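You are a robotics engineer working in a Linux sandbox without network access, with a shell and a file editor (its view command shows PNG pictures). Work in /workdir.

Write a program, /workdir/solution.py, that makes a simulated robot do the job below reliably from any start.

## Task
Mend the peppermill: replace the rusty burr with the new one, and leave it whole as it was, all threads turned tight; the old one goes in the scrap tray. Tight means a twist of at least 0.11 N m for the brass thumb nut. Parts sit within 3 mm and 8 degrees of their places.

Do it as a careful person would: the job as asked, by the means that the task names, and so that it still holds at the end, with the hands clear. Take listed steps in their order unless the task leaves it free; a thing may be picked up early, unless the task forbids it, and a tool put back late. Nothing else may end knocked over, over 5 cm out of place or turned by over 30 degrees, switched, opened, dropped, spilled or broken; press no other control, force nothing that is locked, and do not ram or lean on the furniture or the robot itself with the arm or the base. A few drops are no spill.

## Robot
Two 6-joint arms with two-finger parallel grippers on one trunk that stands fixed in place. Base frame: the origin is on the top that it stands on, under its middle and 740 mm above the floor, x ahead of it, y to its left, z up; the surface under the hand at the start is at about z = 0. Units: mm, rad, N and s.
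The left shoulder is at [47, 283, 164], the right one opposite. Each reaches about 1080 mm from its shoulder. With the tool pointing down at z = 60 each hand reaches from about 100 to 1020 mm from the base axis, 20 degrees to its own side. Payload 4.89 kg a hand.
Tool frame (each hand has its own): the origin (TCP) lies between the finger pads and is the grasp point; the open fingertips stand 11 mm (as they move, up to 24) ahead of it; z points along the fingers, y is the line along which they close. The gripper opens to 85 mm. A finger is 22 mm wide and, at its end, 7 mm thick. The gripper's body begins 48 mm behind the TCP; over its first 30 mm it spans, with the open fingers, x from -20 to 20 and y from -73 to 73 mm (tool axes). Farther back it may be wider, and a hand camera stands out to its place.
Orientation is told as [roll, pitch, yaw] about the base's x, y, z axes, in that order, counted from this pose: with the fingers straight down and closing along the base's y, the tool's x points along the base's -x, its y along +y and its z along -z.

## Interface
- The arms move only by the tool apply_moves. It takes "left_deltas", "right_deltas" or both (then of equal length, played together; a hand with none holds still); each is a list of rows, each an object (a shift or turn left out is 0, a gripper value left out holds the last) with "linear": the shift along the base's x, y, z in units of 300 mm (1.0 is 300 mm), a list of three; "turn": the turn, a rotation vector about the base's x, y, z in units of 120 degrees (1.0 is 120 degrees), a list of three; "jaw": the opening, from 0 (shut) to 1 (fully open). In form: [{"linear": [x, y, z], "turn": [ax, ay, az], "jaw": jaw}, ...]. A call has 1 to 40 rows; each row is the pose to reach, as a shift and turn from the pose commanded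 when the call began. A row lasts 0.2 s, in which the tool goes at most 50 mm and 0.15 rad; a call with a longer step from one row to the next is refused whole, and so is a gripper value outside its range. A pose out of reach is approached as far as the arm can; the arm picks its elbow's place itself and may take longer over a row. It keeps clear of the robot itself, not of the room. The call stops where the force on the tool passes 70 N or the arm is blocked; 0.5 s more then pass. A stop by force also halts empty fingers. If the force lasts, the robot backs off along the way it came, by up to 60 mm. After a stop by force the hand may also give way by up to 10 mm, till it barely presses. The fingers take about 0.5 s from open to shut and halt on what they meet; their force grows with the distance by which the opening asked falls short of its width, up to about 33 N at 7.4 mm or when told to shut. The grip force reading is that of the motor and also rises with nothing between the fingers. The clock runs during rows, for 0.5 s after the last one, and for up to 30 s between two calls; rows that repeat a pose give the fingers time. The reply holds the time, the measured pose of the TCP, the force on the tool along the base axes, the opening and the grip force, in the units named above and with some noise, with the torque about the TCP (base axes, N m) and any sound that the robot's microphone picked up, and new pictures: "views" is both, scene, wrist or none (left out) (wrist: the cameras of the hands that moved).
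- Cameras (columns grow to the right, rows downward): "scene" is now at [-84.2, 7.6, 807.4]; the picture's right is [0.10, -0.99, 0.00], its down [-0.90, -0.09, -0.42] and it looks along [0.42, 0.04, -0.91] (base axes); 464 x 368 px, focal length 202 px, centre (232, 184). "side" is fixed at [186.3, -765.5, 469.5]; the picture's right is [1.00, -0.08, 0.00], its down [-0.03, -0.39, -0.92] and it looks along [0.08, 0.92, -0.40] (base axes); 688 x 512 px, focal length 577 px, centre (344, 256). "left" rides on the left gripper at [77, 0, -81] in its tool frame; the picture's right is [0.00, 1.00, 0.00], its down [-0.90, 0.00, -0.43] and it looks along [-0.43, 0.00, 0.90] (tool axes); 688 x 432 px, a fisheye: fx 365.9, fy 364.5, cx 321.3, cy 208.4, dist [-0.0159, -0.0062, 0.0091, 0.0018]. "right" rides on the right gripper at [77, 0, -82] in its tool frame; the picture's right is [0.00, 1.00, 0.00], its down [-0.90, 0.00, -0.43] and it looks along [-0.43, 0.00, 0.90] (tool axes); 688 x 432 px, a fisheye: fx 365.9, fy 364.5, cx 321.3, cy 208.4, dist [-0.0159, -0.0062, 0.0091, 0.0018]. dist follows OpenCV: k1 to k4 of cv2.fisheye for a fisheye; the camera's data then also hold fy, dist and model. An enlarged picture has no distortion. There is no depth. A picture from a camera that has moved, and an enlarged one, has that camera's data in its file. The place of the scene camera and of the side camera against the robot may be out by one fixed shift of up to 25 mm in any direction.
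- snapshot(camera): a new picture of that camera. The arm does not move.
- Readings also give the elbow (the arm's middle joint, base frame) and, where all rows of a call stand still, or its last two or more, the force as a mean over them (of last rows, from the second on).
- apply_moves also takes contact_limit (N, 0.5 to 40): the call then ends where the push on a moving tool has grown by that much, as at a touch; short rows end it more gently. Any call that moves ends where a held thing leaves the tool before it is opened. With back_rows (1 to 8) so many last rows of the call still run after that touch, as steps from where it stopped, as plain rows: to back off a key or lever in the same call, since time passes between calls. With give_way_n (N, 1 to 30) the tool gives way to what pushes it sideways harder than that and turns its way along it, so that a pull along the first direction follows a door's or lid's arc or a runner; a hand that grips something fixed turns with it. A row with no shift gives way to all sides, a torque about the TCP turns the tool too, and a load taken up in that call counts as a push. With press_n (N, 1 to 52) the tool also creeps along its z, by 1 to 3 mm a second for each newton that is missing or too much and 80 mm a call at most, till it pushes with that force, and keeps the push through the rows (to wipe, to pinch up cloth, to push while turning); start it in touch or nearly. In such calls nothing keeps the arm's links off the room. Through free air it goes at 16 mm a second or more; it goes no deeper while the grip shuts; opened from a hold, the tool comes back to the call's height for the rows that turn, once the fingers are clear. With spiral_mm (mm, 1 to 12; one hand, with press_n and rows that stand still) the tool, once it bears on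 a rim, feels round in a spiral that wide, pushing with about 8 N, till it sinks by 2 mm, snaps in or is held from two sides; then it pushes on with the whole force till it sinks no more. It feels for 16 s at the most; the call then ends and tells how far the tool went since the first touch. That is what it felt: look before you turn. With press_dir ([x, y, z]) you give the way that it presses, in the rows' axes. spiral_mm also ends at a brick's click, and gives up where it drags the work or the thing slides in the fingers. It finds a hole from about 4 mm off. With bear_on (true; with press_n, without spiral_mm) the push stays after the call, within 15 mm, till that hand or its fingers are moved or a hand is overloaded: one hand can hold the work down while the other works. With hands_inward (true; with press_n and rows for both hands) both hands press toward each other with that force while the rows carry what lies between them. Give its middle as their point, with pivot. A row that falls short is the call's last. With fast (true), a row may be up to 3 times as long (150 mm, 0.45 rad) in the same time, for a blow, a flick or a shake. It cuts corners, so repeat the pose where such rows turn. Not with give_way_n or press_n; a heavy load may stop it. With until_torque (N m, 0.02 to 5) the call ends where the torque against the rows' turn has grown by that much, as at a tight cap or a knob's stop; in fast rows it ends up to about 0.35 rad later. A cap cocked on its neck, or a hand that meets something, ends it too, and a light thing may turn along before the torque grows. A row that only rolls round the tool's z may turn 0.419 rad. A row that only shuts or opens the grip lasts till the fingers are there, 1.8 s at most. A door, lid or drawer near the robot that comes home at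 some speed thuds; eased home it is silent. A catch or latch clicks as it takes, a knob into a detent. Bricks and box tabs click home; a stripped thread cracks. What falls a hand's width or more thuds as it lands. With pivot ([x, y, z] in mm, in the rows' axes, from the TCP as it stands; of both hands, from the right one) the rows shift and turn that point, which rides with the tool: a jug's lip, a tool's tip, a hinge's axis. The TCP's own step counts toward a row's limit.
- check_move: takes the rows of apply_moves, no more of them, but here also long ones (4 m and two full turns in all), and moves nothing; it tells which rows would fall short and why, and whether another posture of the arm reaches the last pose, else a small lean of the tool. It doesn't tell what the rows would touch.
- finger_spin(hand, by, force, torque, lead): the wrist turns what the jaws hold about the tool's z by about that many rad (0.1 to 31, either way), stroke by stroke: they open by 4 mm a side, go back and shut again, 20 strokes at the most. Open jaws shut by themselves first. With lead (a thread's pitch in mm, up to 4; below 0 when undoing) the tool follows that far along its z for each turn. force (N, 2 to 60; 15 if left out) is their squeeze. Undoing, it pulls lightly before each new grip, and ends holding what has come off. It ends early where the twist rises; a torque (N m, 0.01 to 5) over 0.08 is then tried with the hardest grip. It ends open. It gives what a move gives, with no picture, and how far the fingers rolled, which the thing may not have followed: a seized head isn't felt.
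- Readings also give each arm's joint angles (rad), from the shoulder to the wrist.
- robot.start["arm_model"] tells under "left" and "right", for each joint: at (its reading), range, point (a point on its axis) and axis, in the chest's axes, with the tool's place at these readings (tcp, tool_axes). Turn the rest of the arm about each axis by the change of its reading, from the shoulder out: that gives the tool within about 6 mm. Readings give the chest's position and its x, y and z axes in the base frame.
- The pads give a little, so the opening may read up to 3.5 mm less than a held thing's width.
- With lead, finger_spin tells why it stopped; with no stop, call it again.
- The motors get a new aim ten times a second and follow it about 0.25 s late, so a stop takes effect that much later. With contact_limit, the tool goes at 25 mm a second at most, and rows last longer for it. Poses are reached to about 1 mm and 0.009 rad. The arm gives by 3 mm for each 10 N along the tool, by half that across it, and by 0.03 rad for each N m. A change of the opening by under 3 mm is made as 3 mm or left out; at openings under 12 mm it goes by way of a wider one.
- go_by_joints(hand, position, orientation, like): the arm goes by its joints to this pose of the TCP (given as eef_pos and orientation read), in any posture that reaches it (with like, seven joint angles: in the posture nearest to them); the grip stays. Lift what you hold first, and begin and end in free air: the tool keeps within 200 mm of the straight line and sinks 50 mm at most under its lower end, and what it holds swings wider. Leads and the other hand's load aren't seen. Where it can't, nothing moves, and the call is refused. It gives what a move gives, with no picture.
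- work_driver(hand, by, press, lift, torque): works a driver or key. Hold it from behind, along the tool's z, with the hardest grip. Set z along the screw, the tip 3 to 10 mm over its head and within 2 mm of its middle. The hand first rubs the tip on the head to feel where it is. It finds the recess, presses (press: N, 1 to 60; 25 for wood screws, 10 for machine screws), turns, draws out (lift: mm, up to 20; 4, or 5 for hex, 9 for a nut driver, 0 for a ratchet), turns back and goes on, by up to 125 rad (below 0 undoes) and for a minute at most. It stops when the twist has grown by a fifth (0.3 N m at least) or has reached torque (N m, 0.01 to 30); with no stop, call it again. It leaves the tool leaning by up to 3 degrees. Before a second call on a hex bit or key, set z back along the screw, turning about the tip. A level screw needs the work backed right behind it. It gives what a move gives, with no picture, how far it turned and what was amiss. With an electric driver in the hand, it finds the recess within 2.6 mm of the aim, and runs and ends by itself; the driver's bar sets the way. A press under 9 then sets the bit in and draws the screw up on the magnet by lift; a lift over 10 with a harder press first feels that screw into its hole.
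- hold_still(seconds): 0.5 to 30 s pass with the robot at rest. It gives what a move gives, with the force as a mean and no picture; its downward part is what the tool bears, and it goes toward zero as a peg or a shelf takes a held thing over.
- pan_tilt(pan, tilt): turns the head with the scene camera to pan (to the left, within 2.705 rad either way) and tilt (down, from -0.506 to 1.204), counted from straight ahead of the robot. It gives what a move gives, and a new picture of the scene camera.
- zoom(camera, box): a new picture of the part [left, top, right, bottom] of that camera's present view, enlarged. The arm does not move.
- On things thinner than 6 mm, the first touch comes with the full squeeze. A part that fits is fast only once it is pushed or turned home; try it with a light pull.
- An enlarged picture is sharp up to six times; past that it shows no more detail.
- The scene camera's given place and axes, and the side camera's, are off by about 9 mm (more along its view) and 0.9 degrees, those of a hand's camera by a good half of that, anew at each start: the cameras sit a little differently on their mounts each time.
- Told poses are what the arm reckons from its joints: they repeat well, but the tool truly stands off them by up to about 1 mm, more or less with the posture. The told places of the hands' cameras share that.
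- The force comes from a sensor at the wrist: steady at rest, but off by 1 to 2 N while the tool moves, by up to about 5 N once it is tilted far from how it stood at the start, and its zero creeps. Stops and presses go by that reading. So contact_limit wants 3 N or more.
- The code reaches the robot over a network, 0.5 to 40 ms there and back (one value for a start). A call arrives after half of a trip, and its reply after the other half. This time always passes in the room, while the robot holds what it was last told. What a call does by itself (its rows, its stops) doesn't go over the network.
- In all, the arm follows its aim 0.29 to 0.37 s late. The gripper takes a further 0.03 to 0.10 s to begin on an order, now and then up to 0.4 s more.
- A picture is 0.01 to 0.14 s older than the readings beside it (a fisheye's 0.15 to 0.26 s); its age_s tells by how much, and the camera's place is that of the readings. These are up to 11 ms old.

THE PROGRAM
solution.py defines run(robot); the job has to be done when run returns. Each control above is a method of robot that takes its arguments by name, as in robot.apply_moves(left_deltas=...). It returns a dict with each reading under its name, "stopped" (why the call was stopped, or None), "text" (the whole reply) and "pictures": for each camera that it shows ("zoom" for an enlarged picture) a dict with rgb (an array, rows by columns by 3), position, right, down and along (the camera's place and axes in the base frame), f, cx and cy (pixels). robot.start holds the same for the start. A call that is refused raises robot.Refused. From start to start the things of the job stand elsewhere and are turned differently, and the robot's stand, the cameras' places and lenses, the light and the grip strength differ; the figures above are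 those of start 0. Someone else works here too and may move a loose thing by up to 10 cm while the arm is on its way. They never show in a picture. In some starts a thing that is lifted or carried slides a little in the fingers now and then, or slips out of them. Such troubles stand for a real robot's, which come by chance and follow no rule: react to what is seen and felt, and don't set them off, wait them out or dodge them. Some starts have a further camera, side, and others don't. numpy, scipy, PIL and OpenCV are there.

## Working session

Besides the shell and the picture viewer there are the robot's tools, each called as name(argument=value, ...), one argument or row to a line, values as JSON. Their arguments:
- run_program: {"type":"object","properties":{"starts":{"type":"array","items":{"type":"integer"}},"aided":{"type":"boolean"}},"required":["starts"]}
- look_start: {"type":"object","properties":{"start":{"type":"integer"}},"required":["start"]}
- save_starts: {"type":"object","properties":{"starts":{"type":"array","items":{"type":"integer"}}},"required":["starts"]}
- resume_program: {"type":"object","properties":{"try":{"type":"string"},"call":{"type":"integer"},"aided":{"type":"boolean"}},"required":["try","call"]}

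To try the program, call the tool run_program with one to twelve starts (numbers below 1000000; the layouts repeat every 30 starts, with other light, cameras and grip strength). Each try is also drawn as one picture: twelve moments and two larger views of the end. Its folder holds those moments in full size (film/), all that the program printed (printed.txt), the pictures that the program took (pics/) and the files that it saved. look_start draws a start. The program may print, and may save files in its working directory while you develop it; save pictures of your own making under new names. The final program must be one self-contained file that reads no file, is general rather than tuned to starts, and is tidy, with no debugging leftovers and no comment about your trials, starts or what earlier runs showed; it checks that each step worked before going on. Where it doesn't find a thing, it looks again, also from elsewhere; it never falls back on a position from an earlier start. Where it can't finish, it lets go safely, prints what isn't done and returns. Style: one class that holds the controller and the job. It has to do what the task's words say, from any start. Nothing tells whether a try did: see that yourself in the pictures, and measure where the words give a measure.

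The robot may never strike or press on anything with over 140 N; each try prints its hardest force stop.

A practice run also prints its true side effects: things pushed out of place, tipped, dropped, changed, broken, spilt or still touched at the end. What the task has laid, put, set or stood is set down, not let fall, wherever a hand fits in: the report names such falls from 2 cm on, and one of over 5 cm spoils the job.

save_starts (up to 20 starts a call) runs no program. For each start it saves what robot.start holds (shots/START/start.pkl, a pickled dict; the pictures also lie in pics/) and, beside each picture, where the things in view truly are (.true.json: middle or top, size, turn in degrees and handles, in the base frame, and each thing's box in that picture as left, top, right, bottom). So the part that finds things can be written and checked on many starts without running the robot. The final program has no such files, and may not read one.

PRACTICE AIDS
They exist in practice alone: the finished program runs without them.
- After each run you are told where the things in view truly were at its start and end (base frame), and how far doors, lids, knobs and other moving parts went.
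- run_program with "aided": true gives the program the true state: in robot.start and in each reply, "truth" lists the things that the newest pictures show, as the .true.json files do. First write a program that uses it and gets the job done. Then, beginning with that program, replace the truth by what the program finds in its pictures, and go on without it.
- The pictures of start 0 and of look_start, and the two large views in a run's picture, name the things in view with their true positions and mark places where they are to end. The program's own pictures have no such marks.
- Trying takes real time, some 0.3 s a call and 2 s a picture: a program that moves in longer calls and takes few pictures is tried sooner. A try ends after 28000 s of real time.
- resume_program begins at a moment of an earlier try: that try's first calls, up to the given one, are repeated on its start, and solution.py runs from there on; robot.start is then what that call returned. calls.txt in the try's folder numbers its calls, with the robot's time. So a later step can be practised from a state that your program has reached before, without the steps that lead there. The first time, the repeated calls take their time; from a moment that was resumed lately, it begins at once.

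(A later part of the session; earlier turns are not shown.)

run_program(
  starts=[222,223,224,225,226,227,228,229,230,231,232,233],
)

```text
start 222: the program ran to its end; ended at 606 s after 385 calls; force stops 0; side effects: none; picture: runs/072_start222/film.png
truly, at the start (base frame, mm): peppermill body middle [395.0, 34.0, 69.0], turned -134.0 degrees; new burr middle [304.0, -289.0, 19.0], turned -96.0 degrees; brass hopper middle [395.0, 34.0, 89.0], turned -134.0 degrees; mill crank middle [374.0, 11.0, 130.0], turned -134.0 degrees; brass thumb nut middle [395.0, 34.0, 137.0], turned -134.0 degrees; rusty burr middle [395.0, 34.0, 79.0], turned -134.0 degrees; mill scrap top [304.0, 317.0, 4.0], turned -84.0 degrees; peppermill leaflet middle [601.0, 4.0, 133.0], turned -85.0 degrees; scrap tray middle [304.0, 317.0, 11.0], turned -84.0 degrees
truly, at the end (base frame, mm): peppermill body middle [396.0, 33.0, 69.0], turned -134.0 degrees; new burr middle [396.0, 33.0, 79.0], turned -134.0 degrees; brass hopper middle [396.0, 34.0, 89.0], turned -134.0 degrees; mill crank middle [375.0, 12.0, 130.0], turned -134.0 degrees; brass thumb nut middle [396.0, 33.0, 136.0], turned 171.0 degrees; rusty burr middle [305.0, 317.0, 18.0], turned -77.0 degrees; mill scrap top [304.0, 317.0, 4.0], turned -84.0 degrees; peppermill leaflet middle [601.0, 4.0, 133.0], turned -85.0 degrees; scrap tray middle [304.0, 317.0, 11.0], turned -84.0 degrees; blue spares tray middle [304.0, -289.0, 6.0], turned -96.0 degrees
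The mill is mended.

start 223: the program ran to its end; ended at 702 s after 431 calls; force stops 0; side effects: none; picture: runs/072_start223/film.png
truly, at the start (base frame, mm): peppermill body middle [285.0, -1.0, 69.0], turned -134.0 degrees; new burr middle [251.0, -347.0, 19.0], turned -104.0 degrees; brass hopper middle [285.0, -1.0, 89.0], turned -134.0 degrees; mill crank middle [264.0, -23.0, 130.0], turned -134.0 degrees; brass thumb nut middle [285.0, -1.0, 137.0], turned -134.0 degrees; rusty burr middle [285.0, -1.0, 79.0], turned -134.0 degrees; mill scrap top [402.0, 269.0, 4.0], turned -91.0 degrees; peppermill leaflet middle [542.0, -105.0, 133.0], turned -85.0 degrees; scrap tray middle [402.0, 269.0, 11.0], turned -91.0 degrees; blue spares tray middle [251.0, -347.0, 6.0], turned -104.0 degrees
truly, at the end (base frame, mm): peppermill body middle [280.0, -3.0, 69.0], turned -133.0 degrees; new burr middle [279.0, -3.0, 79.0], turned -133.0 degrees; brass hopper middle [279.0, -2.0, 89.0], turned -135.0 degrees; mill crank middle [259.0, -25.0, 130.0], turned -133.0 degrees; brass thumb nut middle [280.0, -3.0, 136.0], turned -174.0 degrees; rusty burr middle [403.0, 268.0, 18.0], turned -77.0 degrees; mill scrap top [402.0, 269.0, 4.0], turned -91.0 degrees; peppermill leaflet middle [542.0, -105.0, 133.0], turned -85.0 degrees; scrap tray middle [402.0, 269.0, 11.0], turned -91.0 degrees; blue spares tray middle [251.0, -347.0, 6.0], turned -104.0 degrees
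the rusty burr slipped out of the fingers; trying again
the crank is not where it was; trying again
The mill is mended.

start 224: the program ran to its end; ended at 602 s after 389 calls; force stops 0; side effects: none; picture: runs/072_start224/film.png
truly, at the start (base frame, mm): peppermill body middle [341.0, 38.0, 69.0], turned -124.0 degrees; new burr middle [276.0, -285.0, 19.0], turned -82.0 degrees; brass hopper middle [341.0, 38.0, 89.0], turned -124.0 degrees; mill crank middle [324.0, 13.0, 130.0], turned -124.0 degrees; brass thumb nut middle [341.0, 38.0, 137.0], turned -124.0 degrees; rusty burr middle [341.0, 38.0, 79.0], turned -124.0 degrees; mill scrap top [290.0, 325.0, 4.0], turned -65.0 degrees; peppermill leaflet middle [556.0, -15.0, 133.0], turned -98.0 degrees; blue spares tray middle [276.0, -285.0, 6.0], turned -82.0 degrees
truly, at the end (base frame, mm): peppermill body middle [341.0, 38.0, 69.0], turned -124.0 degrees; new burr middle [342.0, 38.0, 79.0], turned -124.0 degrees; brass hopper middle [341.0, 38.0, 89.0], turned -124.0 degrees; mill crank middle [325.0, 13.0, 130.0], turned -125.0 degrees; brass thumb nut middle [341.0, 38.0, 136.0], turned -164.0 degrees; rusty burr middle [291.0, 325.0, 18.0], turned -77.0 degrees; mill scrap top [290.0, 325.0, 4.0], turned -65.0 degrees; peppermill leaflet middle [556.0, -15.0, 133.0], turned -98.0 degrees; scrap tray middle [290.0, 325.0, 11.0], turned -65.0 degrees; blue spares tray middle [276.0, -285.0, 6.0], turned -82.0 degrees
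The mill is mended.

start 225: the program ran to its end; ended at 588 s after 389 calls; force stops 0; side effects: none; picture: runs/072_start225/film.png
truly, at the start (base frame, mm): peppermill body middle [227.0, 40.0, 69.0], turned -107.0 degrees; new burr middle [229.0, -313.0, 19.0], turned -70.0 degrees; brass hopper middle [227.0, 40.0, 89.0], turned -107.0 degrees; mill crank middle [218.0, 10.0, 130.0], turned -107.0 degrees; brass thumb nut middle [227.0, 40.0, 137.0], turned -107.0 degrees; rusty burr middle [227.0, 40.0, 79.0], turned -107.0 degrees; mill scrap top [221.0, 284.0, 4.0], turned -71.0 degrees; peppermill leaflet middle [506.0, 12.0, 133.0], turned -89.0 degrees; scrap tray middle [221.0, 284.0, 11.0], turned -71.0 degrees
truly, at the end (base frame, mm): peppermill body middle [227.0, 40.0, 69.0], turned -108.0 degrees; new burr middle [227.0, 40.0, 79.0], turned -107.0 degrees; brass hopper middle [227.0, 40.0, 89.0], turned -108.0 degrees; mill crank middle [218.0, 11.0, 130.0], turned -108.0 degrees; brass thumb nut middle [227.0, 40.0, 136.0], turned -137.0 degrees; rusty burr middle [221.0, 284.0, 18.0], turned -77.0 degrees; mill scrap top [221.0, 284.0, 4.0], turned -71.0 degrees; peppermill leaflet middle [506.0, 12.0, 133.0], turned -89.0 degrees; scrap tray middle [221.0, 284.0, 11.0], turned -71.0 degrees; blue spares tray middle [229.0, -313.0, 6.0], turned -70.0 degrees
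The mill is mended.

start 226: the program ran to its end; ended at 760 s after 467 calls; force stops 0; side effects: none; picture: runs/072_start226/film.png
truly, at the start (base frame, mm): peppermill body middle [280.0, -9.0, 69.0], turned -51.0 degrees; new burr middle [380.0, -233.0, 19.0], turned -61.0 degrees; brass hopper middle [280.0, -9.0, 89.0], turned -51.0 degrees; mill crank middle [299.0, -33.0, 130.0], turned -51.0 degrees; brass thumb nut middle [280.0, -9.0, 137.0], turned -51.0 degrees; rusty burr middle [280.0, -9.0, 79.0], turned -51.0 degrees; mill scrap top [340.0, 219.0, 4.0], turned -67.0 degrees; peppermill leaflet middle [603.0, -122.0, 133.0], turned -88.0 degrees; scrap tray middle [340.0, 219.0, 11.0], turned -67.0 degrees; blue spares tray middle [380.0, -233.0, 6.0], turned -61.0 degrees
truly, at the end (base frame, mm): peppermill body middle [279.0, -9.0, 69.0], turned -51.0 degrees; new burr middle [279.0, -9.0, 79.0], turned -51.0 degrees; brass hopper middle [279.0, -8.0, 89.0], turned -51.0 degrees; mill crank middle [298.0, -32.0, 130.0], turned -51.0 degrees; brass thumb nut middle [279.0, -9.0, 136.0], turned 123.0 degrees; rusty burr middle [341.0, 219.0, 18.0], turned -77.0 degrees; mill scrap top [340.0, 219.0, 4.0], turned -67.0 degrees; scrap tray middle [340.0, 219.0, 11.0], turned -67.0 degrees; blue spares tray middle [379.0, -233.0, 6.0], turned -61.0 degrees; peppermill leaflet middle [603.0, -122.0, 133.0], turned -88.0 degrees
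the thumb nut slipped out of the fingers; trying again
the hopper is not where it was; trying again
the thumb nut slipped out of the fingers; trying again
The mill is mended.

start 227: the program ran to its end; ended at 850 s after 517 calls; force stops 0; side effects: none; picture: runs/072_start227/film.png
truly, at the start (base frame, mm): peppermill body middle [277.0, -76.0, 69.0], turned -83.0 degrees; new burr middle [203.0, -376.0, 19.0], turned -90.0 degrees; brass hopper middle [277.0, -76.0, 89.0], turned -83.0 degrees; mill crank middle [280.0, -107.0, 130.0], turned -83.0 degrees; brass thumb nut middle [277.0, -76.0, 137.0], turned -83.0 degrees; rusty burr middle [277.0, -76.0, 79.0], turned -83.0 degrees; mill scrap top [210.0, 242.0, 4.0], turned -113.0 degrees; peppermill leaflet middle [465.0, 6.0, 133.0], turned -94.0 degrees
truly, at the end (base frame, mm): peppermill body middle [275.0, -77.0, 69.0], turned -83.0 degrees; new burr middle [275.0, -77.0, 79.0], turned -85.0 degrees; brass hopper middle [275.0, -78.0, 89.0], turned -83.0 degrees; mill crank middle [279.0, -107.0, 130.0], turned -84.0 degrees; brass thumb nut middle [275.0, -77.0, 136.0], turned -75.0 degrees; rusty burr middle [210.0, 242.0, 18.0], turned -77.0 degrees; mill scrap top [210.0, 242.0, 4.0], turned -113.0 degrees; peppermill leaflet middle [467.0, 6.0, 133.0], turned -94.0 degrees; blue spares tray middle [203.0, -376.0, 6.0], turned -90.0 degrees; scrap tray middle [210.0, 242.0, 11.0], turned -113.0 degrees
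the hopper slipped out of the fingers; trying again
The mill is mended.

start 228: the program ran to its end; ended at 638 s after 404 calls; force stops 0; side effects: none; picture: runs/072_start228/film.png
truly, at the start (base frame, mm): peppermill body middle [393.0, -78.0, 69.0], turned -121.0 degrees; new burr middle [336.0, -405.0, 19.0], turned -74.0 degrees; brass hopper middle [393.0, -78.0, 89.0], turned -121.0 degrees; mill crank middle [378.0, -105.0, 130.0], turned -121.0 degrees; brass thumb nut middle [393.0, -78.0, 137.0], turned -121.0 degrees; rusty burr middle [393.0, -78.0, 79.0], turned -121.0 degrees; mill scrap top [258.0, 121.0, 4.0], turned -98.0 degrees; blue spares tray middle [336.0, -405.0, 6.0], turned -74.0 degrees; peppermill leaflet middle [577.0, -108.0, 133.0], turned -91.0 degrees
truly, at the end (base frame, mm): peppermill body middle [391.0, -81.0, 69.0], turned -121.0 degrees; new burr middle [391.0, -81.0, 79.0], turned -121.0 degrees; brass hopper middle [391.0, -81.0, 89.0], turned -121.0 degrees; mill crank middle [374.0, -106.0, 130.0], turned -124.0 degrees; brass thumb nut middle [391.0, -81.0, 136.0], turned -136.0 degrees; rusty burr middle [258.0, 121.0, 18.0], turned -77.0 degrees; mill scrap top [258.0, 121.0, 4.0], turned -98.0 degrees; peppermill leaflet middle [577.0, -108.0, 133.0], turned -91.0 degrees; scrap tray middle [258.0, 121.0, 11.0], turned -98.0 degrees; blue spares tray middle [336.0, -405.0, 6.0], turned -74.0 degrees
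The mill is mended.

start 229: the program ran to its end; ended at 652 s after 448 calls; force stops 0; side effects: none; picture: runs/072_start229/film.png
truly, at the start (base frame, mm): peppermill body middle [152.0, 67.0, 69.0], turned -60.0 degrees; new burr middle [206.0, -333.0, 19.0], turned -63.0 degrees; brass hopper middle [152.0, 67.0, 89.0], turned -60.0 degrees; mill crank middle [167.0, 41.0, 130.0], turned -60.0 degrees; brass thumb nut middle [152.0, 67.0, 137.0], turned -60.0 degrees; rusty burr middle [152.0, 67.0, 79.0], turned -60.0 degrees; mill scrap top [176.0, 282.0, 4.0], turned -121.0 degrees; peppermill leaflet middle [452.0, -42.0, 133.0], turned -93.0 degrees
truly, at the end (base frame, mm): peppermill body middle [152.0, 67.0, 69.0], turned -60.0 degrees; new burr middle [152.0, 67.0, 79.0], turned -59.0 degrees; brass hopper middle [151.0, 67.0, 89.0], turned -60.0 degrees; mill crank middle [167.0, 41.0, 130.0], turned -60.0 degrees; brass thumb nut middle [152.0, 67.0, 136.0], turned -52.0 degrees; rusty burr middle [199.0, 282.0, 18.0], turned -120.0 degrees; mill scrap top [176.0, 282.0, 4.0], turned -121.0 degrees; scrap tray middle [176.0, 282.0, 11.0], turned -121.0 degrees; peppermill leaflet middle [452.0, -42.0, 133.0], turned -93.0 degrees
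the crank is not where it was; trying again
The mill is mended.

start 230: the program ran to its end; ended at 599 s after 407 calls; force stops 0; side effects: none; picture: runs/072_start230/film.png
truly, at the start (base frame, mm): peppermill body middle [234.0, 101.0, 69.0], turned -149.0 degrees; new burr middle [207.0, -283.0, 19.0], turned -114.0 degrees; brass hopper middle [234.0, 101.0, 89.0], turned -149.0 degrees; mill crank middle [208.0, 86.0, 130.0], turned -149.0 degrees; brass thumb nut middle [234.0, 101.0, 137.0], turned -149.0 degrees; rusty burr middle [234.0, 101.0, 79.0], turned -149.0 degrees; mill scrap top [182.0, 276.0, 4.0], turned -69.0 degrees; peppermill leaflet middle [445.0, 45.0, 133.0], turned -95.0 degrees
truly, at the end (base frame, mm): peppermill body middle [235.0, 101.0, 69.0], turned -149.0 degrees; new burr middle [235.0, 102.0, 79.0], turned -149.0 degrees; brass hopper middle [234.0, 102.0, 89.0], turned -150.0 degrees; mill crank middle [209.0, 86.0, 130.0], turned -150.0 degrees; brass thumb nut middle [235.0, 101.0, 136.0], turned 139.0 degrees; rusty burr middle [207.0, 277.0, 18.0], turned -45.0 degrees; mill scrap top [182.0, 276.0, 4.0], turned -69.0 degrees; peppermill leaflet middle [445.0, 45.0, 133.0], turned -95.0 degrees; scrap tray middle [182.0, 276.0, 11.0], turned -69.0 degrees
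The mill is mended.

start 231: the program ran to its end; ended at 587 s after 376 calls; force stops 0; side effects: none; picture: runs/072_start231/film.png
truly, at the start (base frame, mm): peppermill body middle [236.0, 93.0, 69.0], turned -37.0 degrees; new burr middle [251.0, -244.0, 19.0], turned -91.0 degrees; brass hopper middle [236.0, 93.0, 89.0], turned -37.0 degrees; mill crank middle [260.0, 74.0, 130.0], turned -37.0 degrees; brass thumb nut middle [236.0, 93.0, 137.0], turned -37.0 degrees; rusty burr middle [236.0, 93.0, 79.0], turned -37.0 degrees; mill scrap top [266.0, 332.0, 4.0], turned -96.0 degrees; peppermill leaflet middle [551.0, 131.0, 133.0], turned -99.0 degrees; scrap tray middle [266.0, 332.0, 11.0], turned -96.0 degrees
truly, at the end (base frame, mm): peppermill body middle [235.0, 91.0, 69.0], turned -38.0 degrees; new burr middle [235.0, 92.0, 79.0], turned -38.0 degrees; brass hopper middle [235.0, 91.0, 89.0], turned -38.0 degrees; mill crank middle [258.0, 71.0, 130.0], turned -41.0 degrees; brass thumb nut middle [235.0, 91.0, 136.0], turned -2.0 degrees; rusty burr middle [266.0, 332.0, 18.0], turned -77.0 degrees; mill scrap top [266.0, 332.0, 4.0], turned -96.0 degrees; scrap tray middle [266.0, 332.0, 11.0], turned -96.0 degrees; peppermill leaflet middle [551.0, 131.0, 133.0], turned -99.0 degrees; blue spares tray middle [251.0, -244.0, 6.0], turned -91.0 degrees
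The mill is mended.

start 232: the program ran to its end; ended at 668 s after 434 calls; force stops 0; side effects: none; picture: runs/072_start232/film.png
truly, at the start (base frame, mm): peppermill body middle [164.0, 48.0, 69.0], turned -35.0 degrees; new burr middle [223.0, -324.0, 19.0], turned -72.0 degrees; brass hopper middle [164.0, 48.0, 89.0], turned -35.0 degrees; mill crank middle [189.0, 30.0, 130.0], turned -35.0 degrees; brass thumb nut middle [164.0, 48.0, 137.0], turned -35.0 degrees; rusty burr middle [164.0, 48.0, 79.0], turned -35.0 degrees; mill scrap top [317.0, 292.0, 4.0], turned -63.0 degrees; peppermill leaflet middle [435.0, -79.0, 133.0], turned -90.0 degrees; scrap tray middle [317.0, 292.0, 11.0], turned -63.0 degrees
truly, at the end (base frame, mm): peppermill body middle [164.0, 48.0, 69.0], turned -35.0 degrees; new burr middle [164.0, 48.0, 79.0], turned -35.0 degrees; brass hopper middle [164.0, 48.0, 89.0], turned -35.0 degrees; mill crank middle [189.0, 31.0, 130.0], turned -35.0 degrees; brass thumb nut middle [164.0, 48.0, 136.0], turned 0.0 degrees; rusty burr middle [317.0, 292.0, 18.0], turned -77.0 degrees; mill scrap top [317.0, 292.0, 4.0], turned -63.0 degrees; peppermill leaflet middle [435.0, -79.0, 133.0], turned -90.0 degrees; scrap tray middle [317.0, 292.0, 11.0], turned -63.0 degrees
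the crank is not where it was; trying again
The mill is mended.

start 233: the program ran to its end; ended at 606 s after 390 calls; force stops 0; side effects: none; picture: runs/072_start233/film.png
truly, at the start (base frame, mm): peppermill body middle [301.0, -27.0, 69.0], turned -82.0 degrees; new burr middle [284.0, -292.0, 19.0], turned -73.0 degrees; brass hopper middle [301.0, -27.0, 89.0], turned -82.0 degrees; mill crank middle [305.0, -57.0, 130.0], turned -82.0 degrees; brass thumb nut middle [301.0, -27.0, 137.0], turned -82.0 degrees; rusty burr middle [301.0, -27.0, 79.0], turned -82.0 degrees; mill scrap top [332.0, 259.0, 4.0], turned -65.0 degrees; peppermill leaflet middle [489.0, -90.0, 133.0], turned -88.0 degrees; scrap tray middle [332.0, 259.0, 11.0], turned -65.0 degrees
truly, at the end (base frame, mm): peppermill body middle [301.0, -27.0, 69.0], turned -82.0 degrees; new burr middle [301.0, -27.0, 79.0], turned -82.0 degrees; brass hopper middle [301.0, -26.0, 89.0], turned -83.0 degrees; mill crank middle [305.0, -56.0, 130.0], turned -82.0 degrees; brass thumb nut middle [301.0, -27.0, 136.0], turned -64.0 degrees; rusty burr middle [332.0, 259.0, 18.0], turned -77.0 degrees; mill scrap top [332.0, 259.0, 4.0], turned -65.0 degrees; peppermill leaflet middle [489.0, -90.0, 133.0], turned -88.0 degrees; blue spares tray middle [284.0, -292.0, 6.0], turned -73.0 degrees; scrap tray middle [332.0, 259.0, 11.0], turned -65.0 degrees
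The mill is mended.
```

```bash
cd /workdir && md5sum solution.py main.py v/main_v12.py && wc -l solution.py && ls runs | tail -14 && ls runs/072_start227
```

```text
9363f02d4816557b212be8fc6adc8552  solution.py
9363f02d4816557b212be8fc6adc8552  main.py
9363f02d4816557b212be8fc6adc8552  v/main_v12.py
1430 solution.py
070_start217
071_start217
072_start222
072_start223
072_start224
072_start225
072_start226
072_start227
072_start228
072_start229
072_start230
072_start231
072_start232
072_start233
calls.txt
film
film.png
pics
printed.txt
solution.py
```

View /workdir/runs/072_start227/film.png

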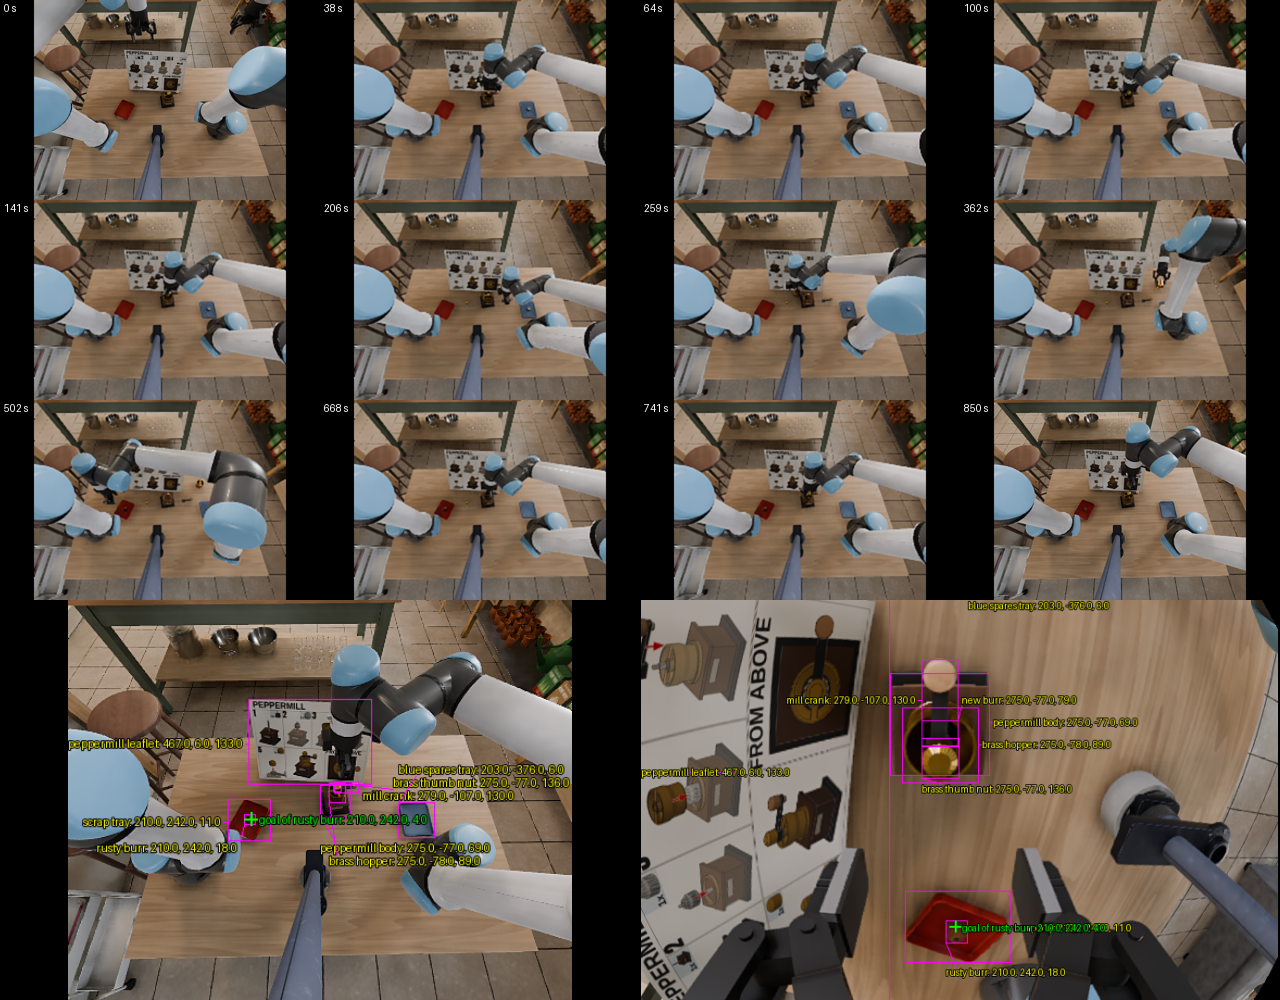

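```bash
cd /workdir && for d in runs/072_start*; do echo "== $d $(md5sum < $d/solution.py | cut -c1-8)"; cat $d/printed.txt | cut -c1-200 | tail -12; done; grep -nE "truth|open\(|pickle|imwrite|\.save\(" solution.py; python -m py_compile solution.py && echo compiled
```

```text
== runs/072_start222 9363f02d
The mill is mended.
== runs/072_start223 9363f02d
the rusty burr slipped out of the fingers; trying again
the crank is not where it was; trying again
The mill is mended.
== runs/072_start224 9363f02d
The mill is mended.
== runs/072_start225 9363f02d
The mill is mended.
== runs/072_start226 9363f02d
the thumb nut slipped out of the fingers; trying again
the hopper is not where it was; trying again
the thumb nut slipped out of the fingers; trying again
The mill is mended.
== runs/072_start227 9363f02d
the hopper slipped out of the fingers; trying again
The mill is mended.
== runs/072_start228 9363f02d
The mill is mended.
== runs/072_start229 9363f02d
the crank is not where it was; trying again
The mill is mended.
== runs/072_start230 9363f02d
The mill is mended.
== runs/072_start231 9363f02d
The mill is mended.
== runs/072_start232 9363f02d
the crank is not where it was; trying again
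The mill is mended.
== runs/072_start233 9363f02d
The mill is mended.
compiled
```

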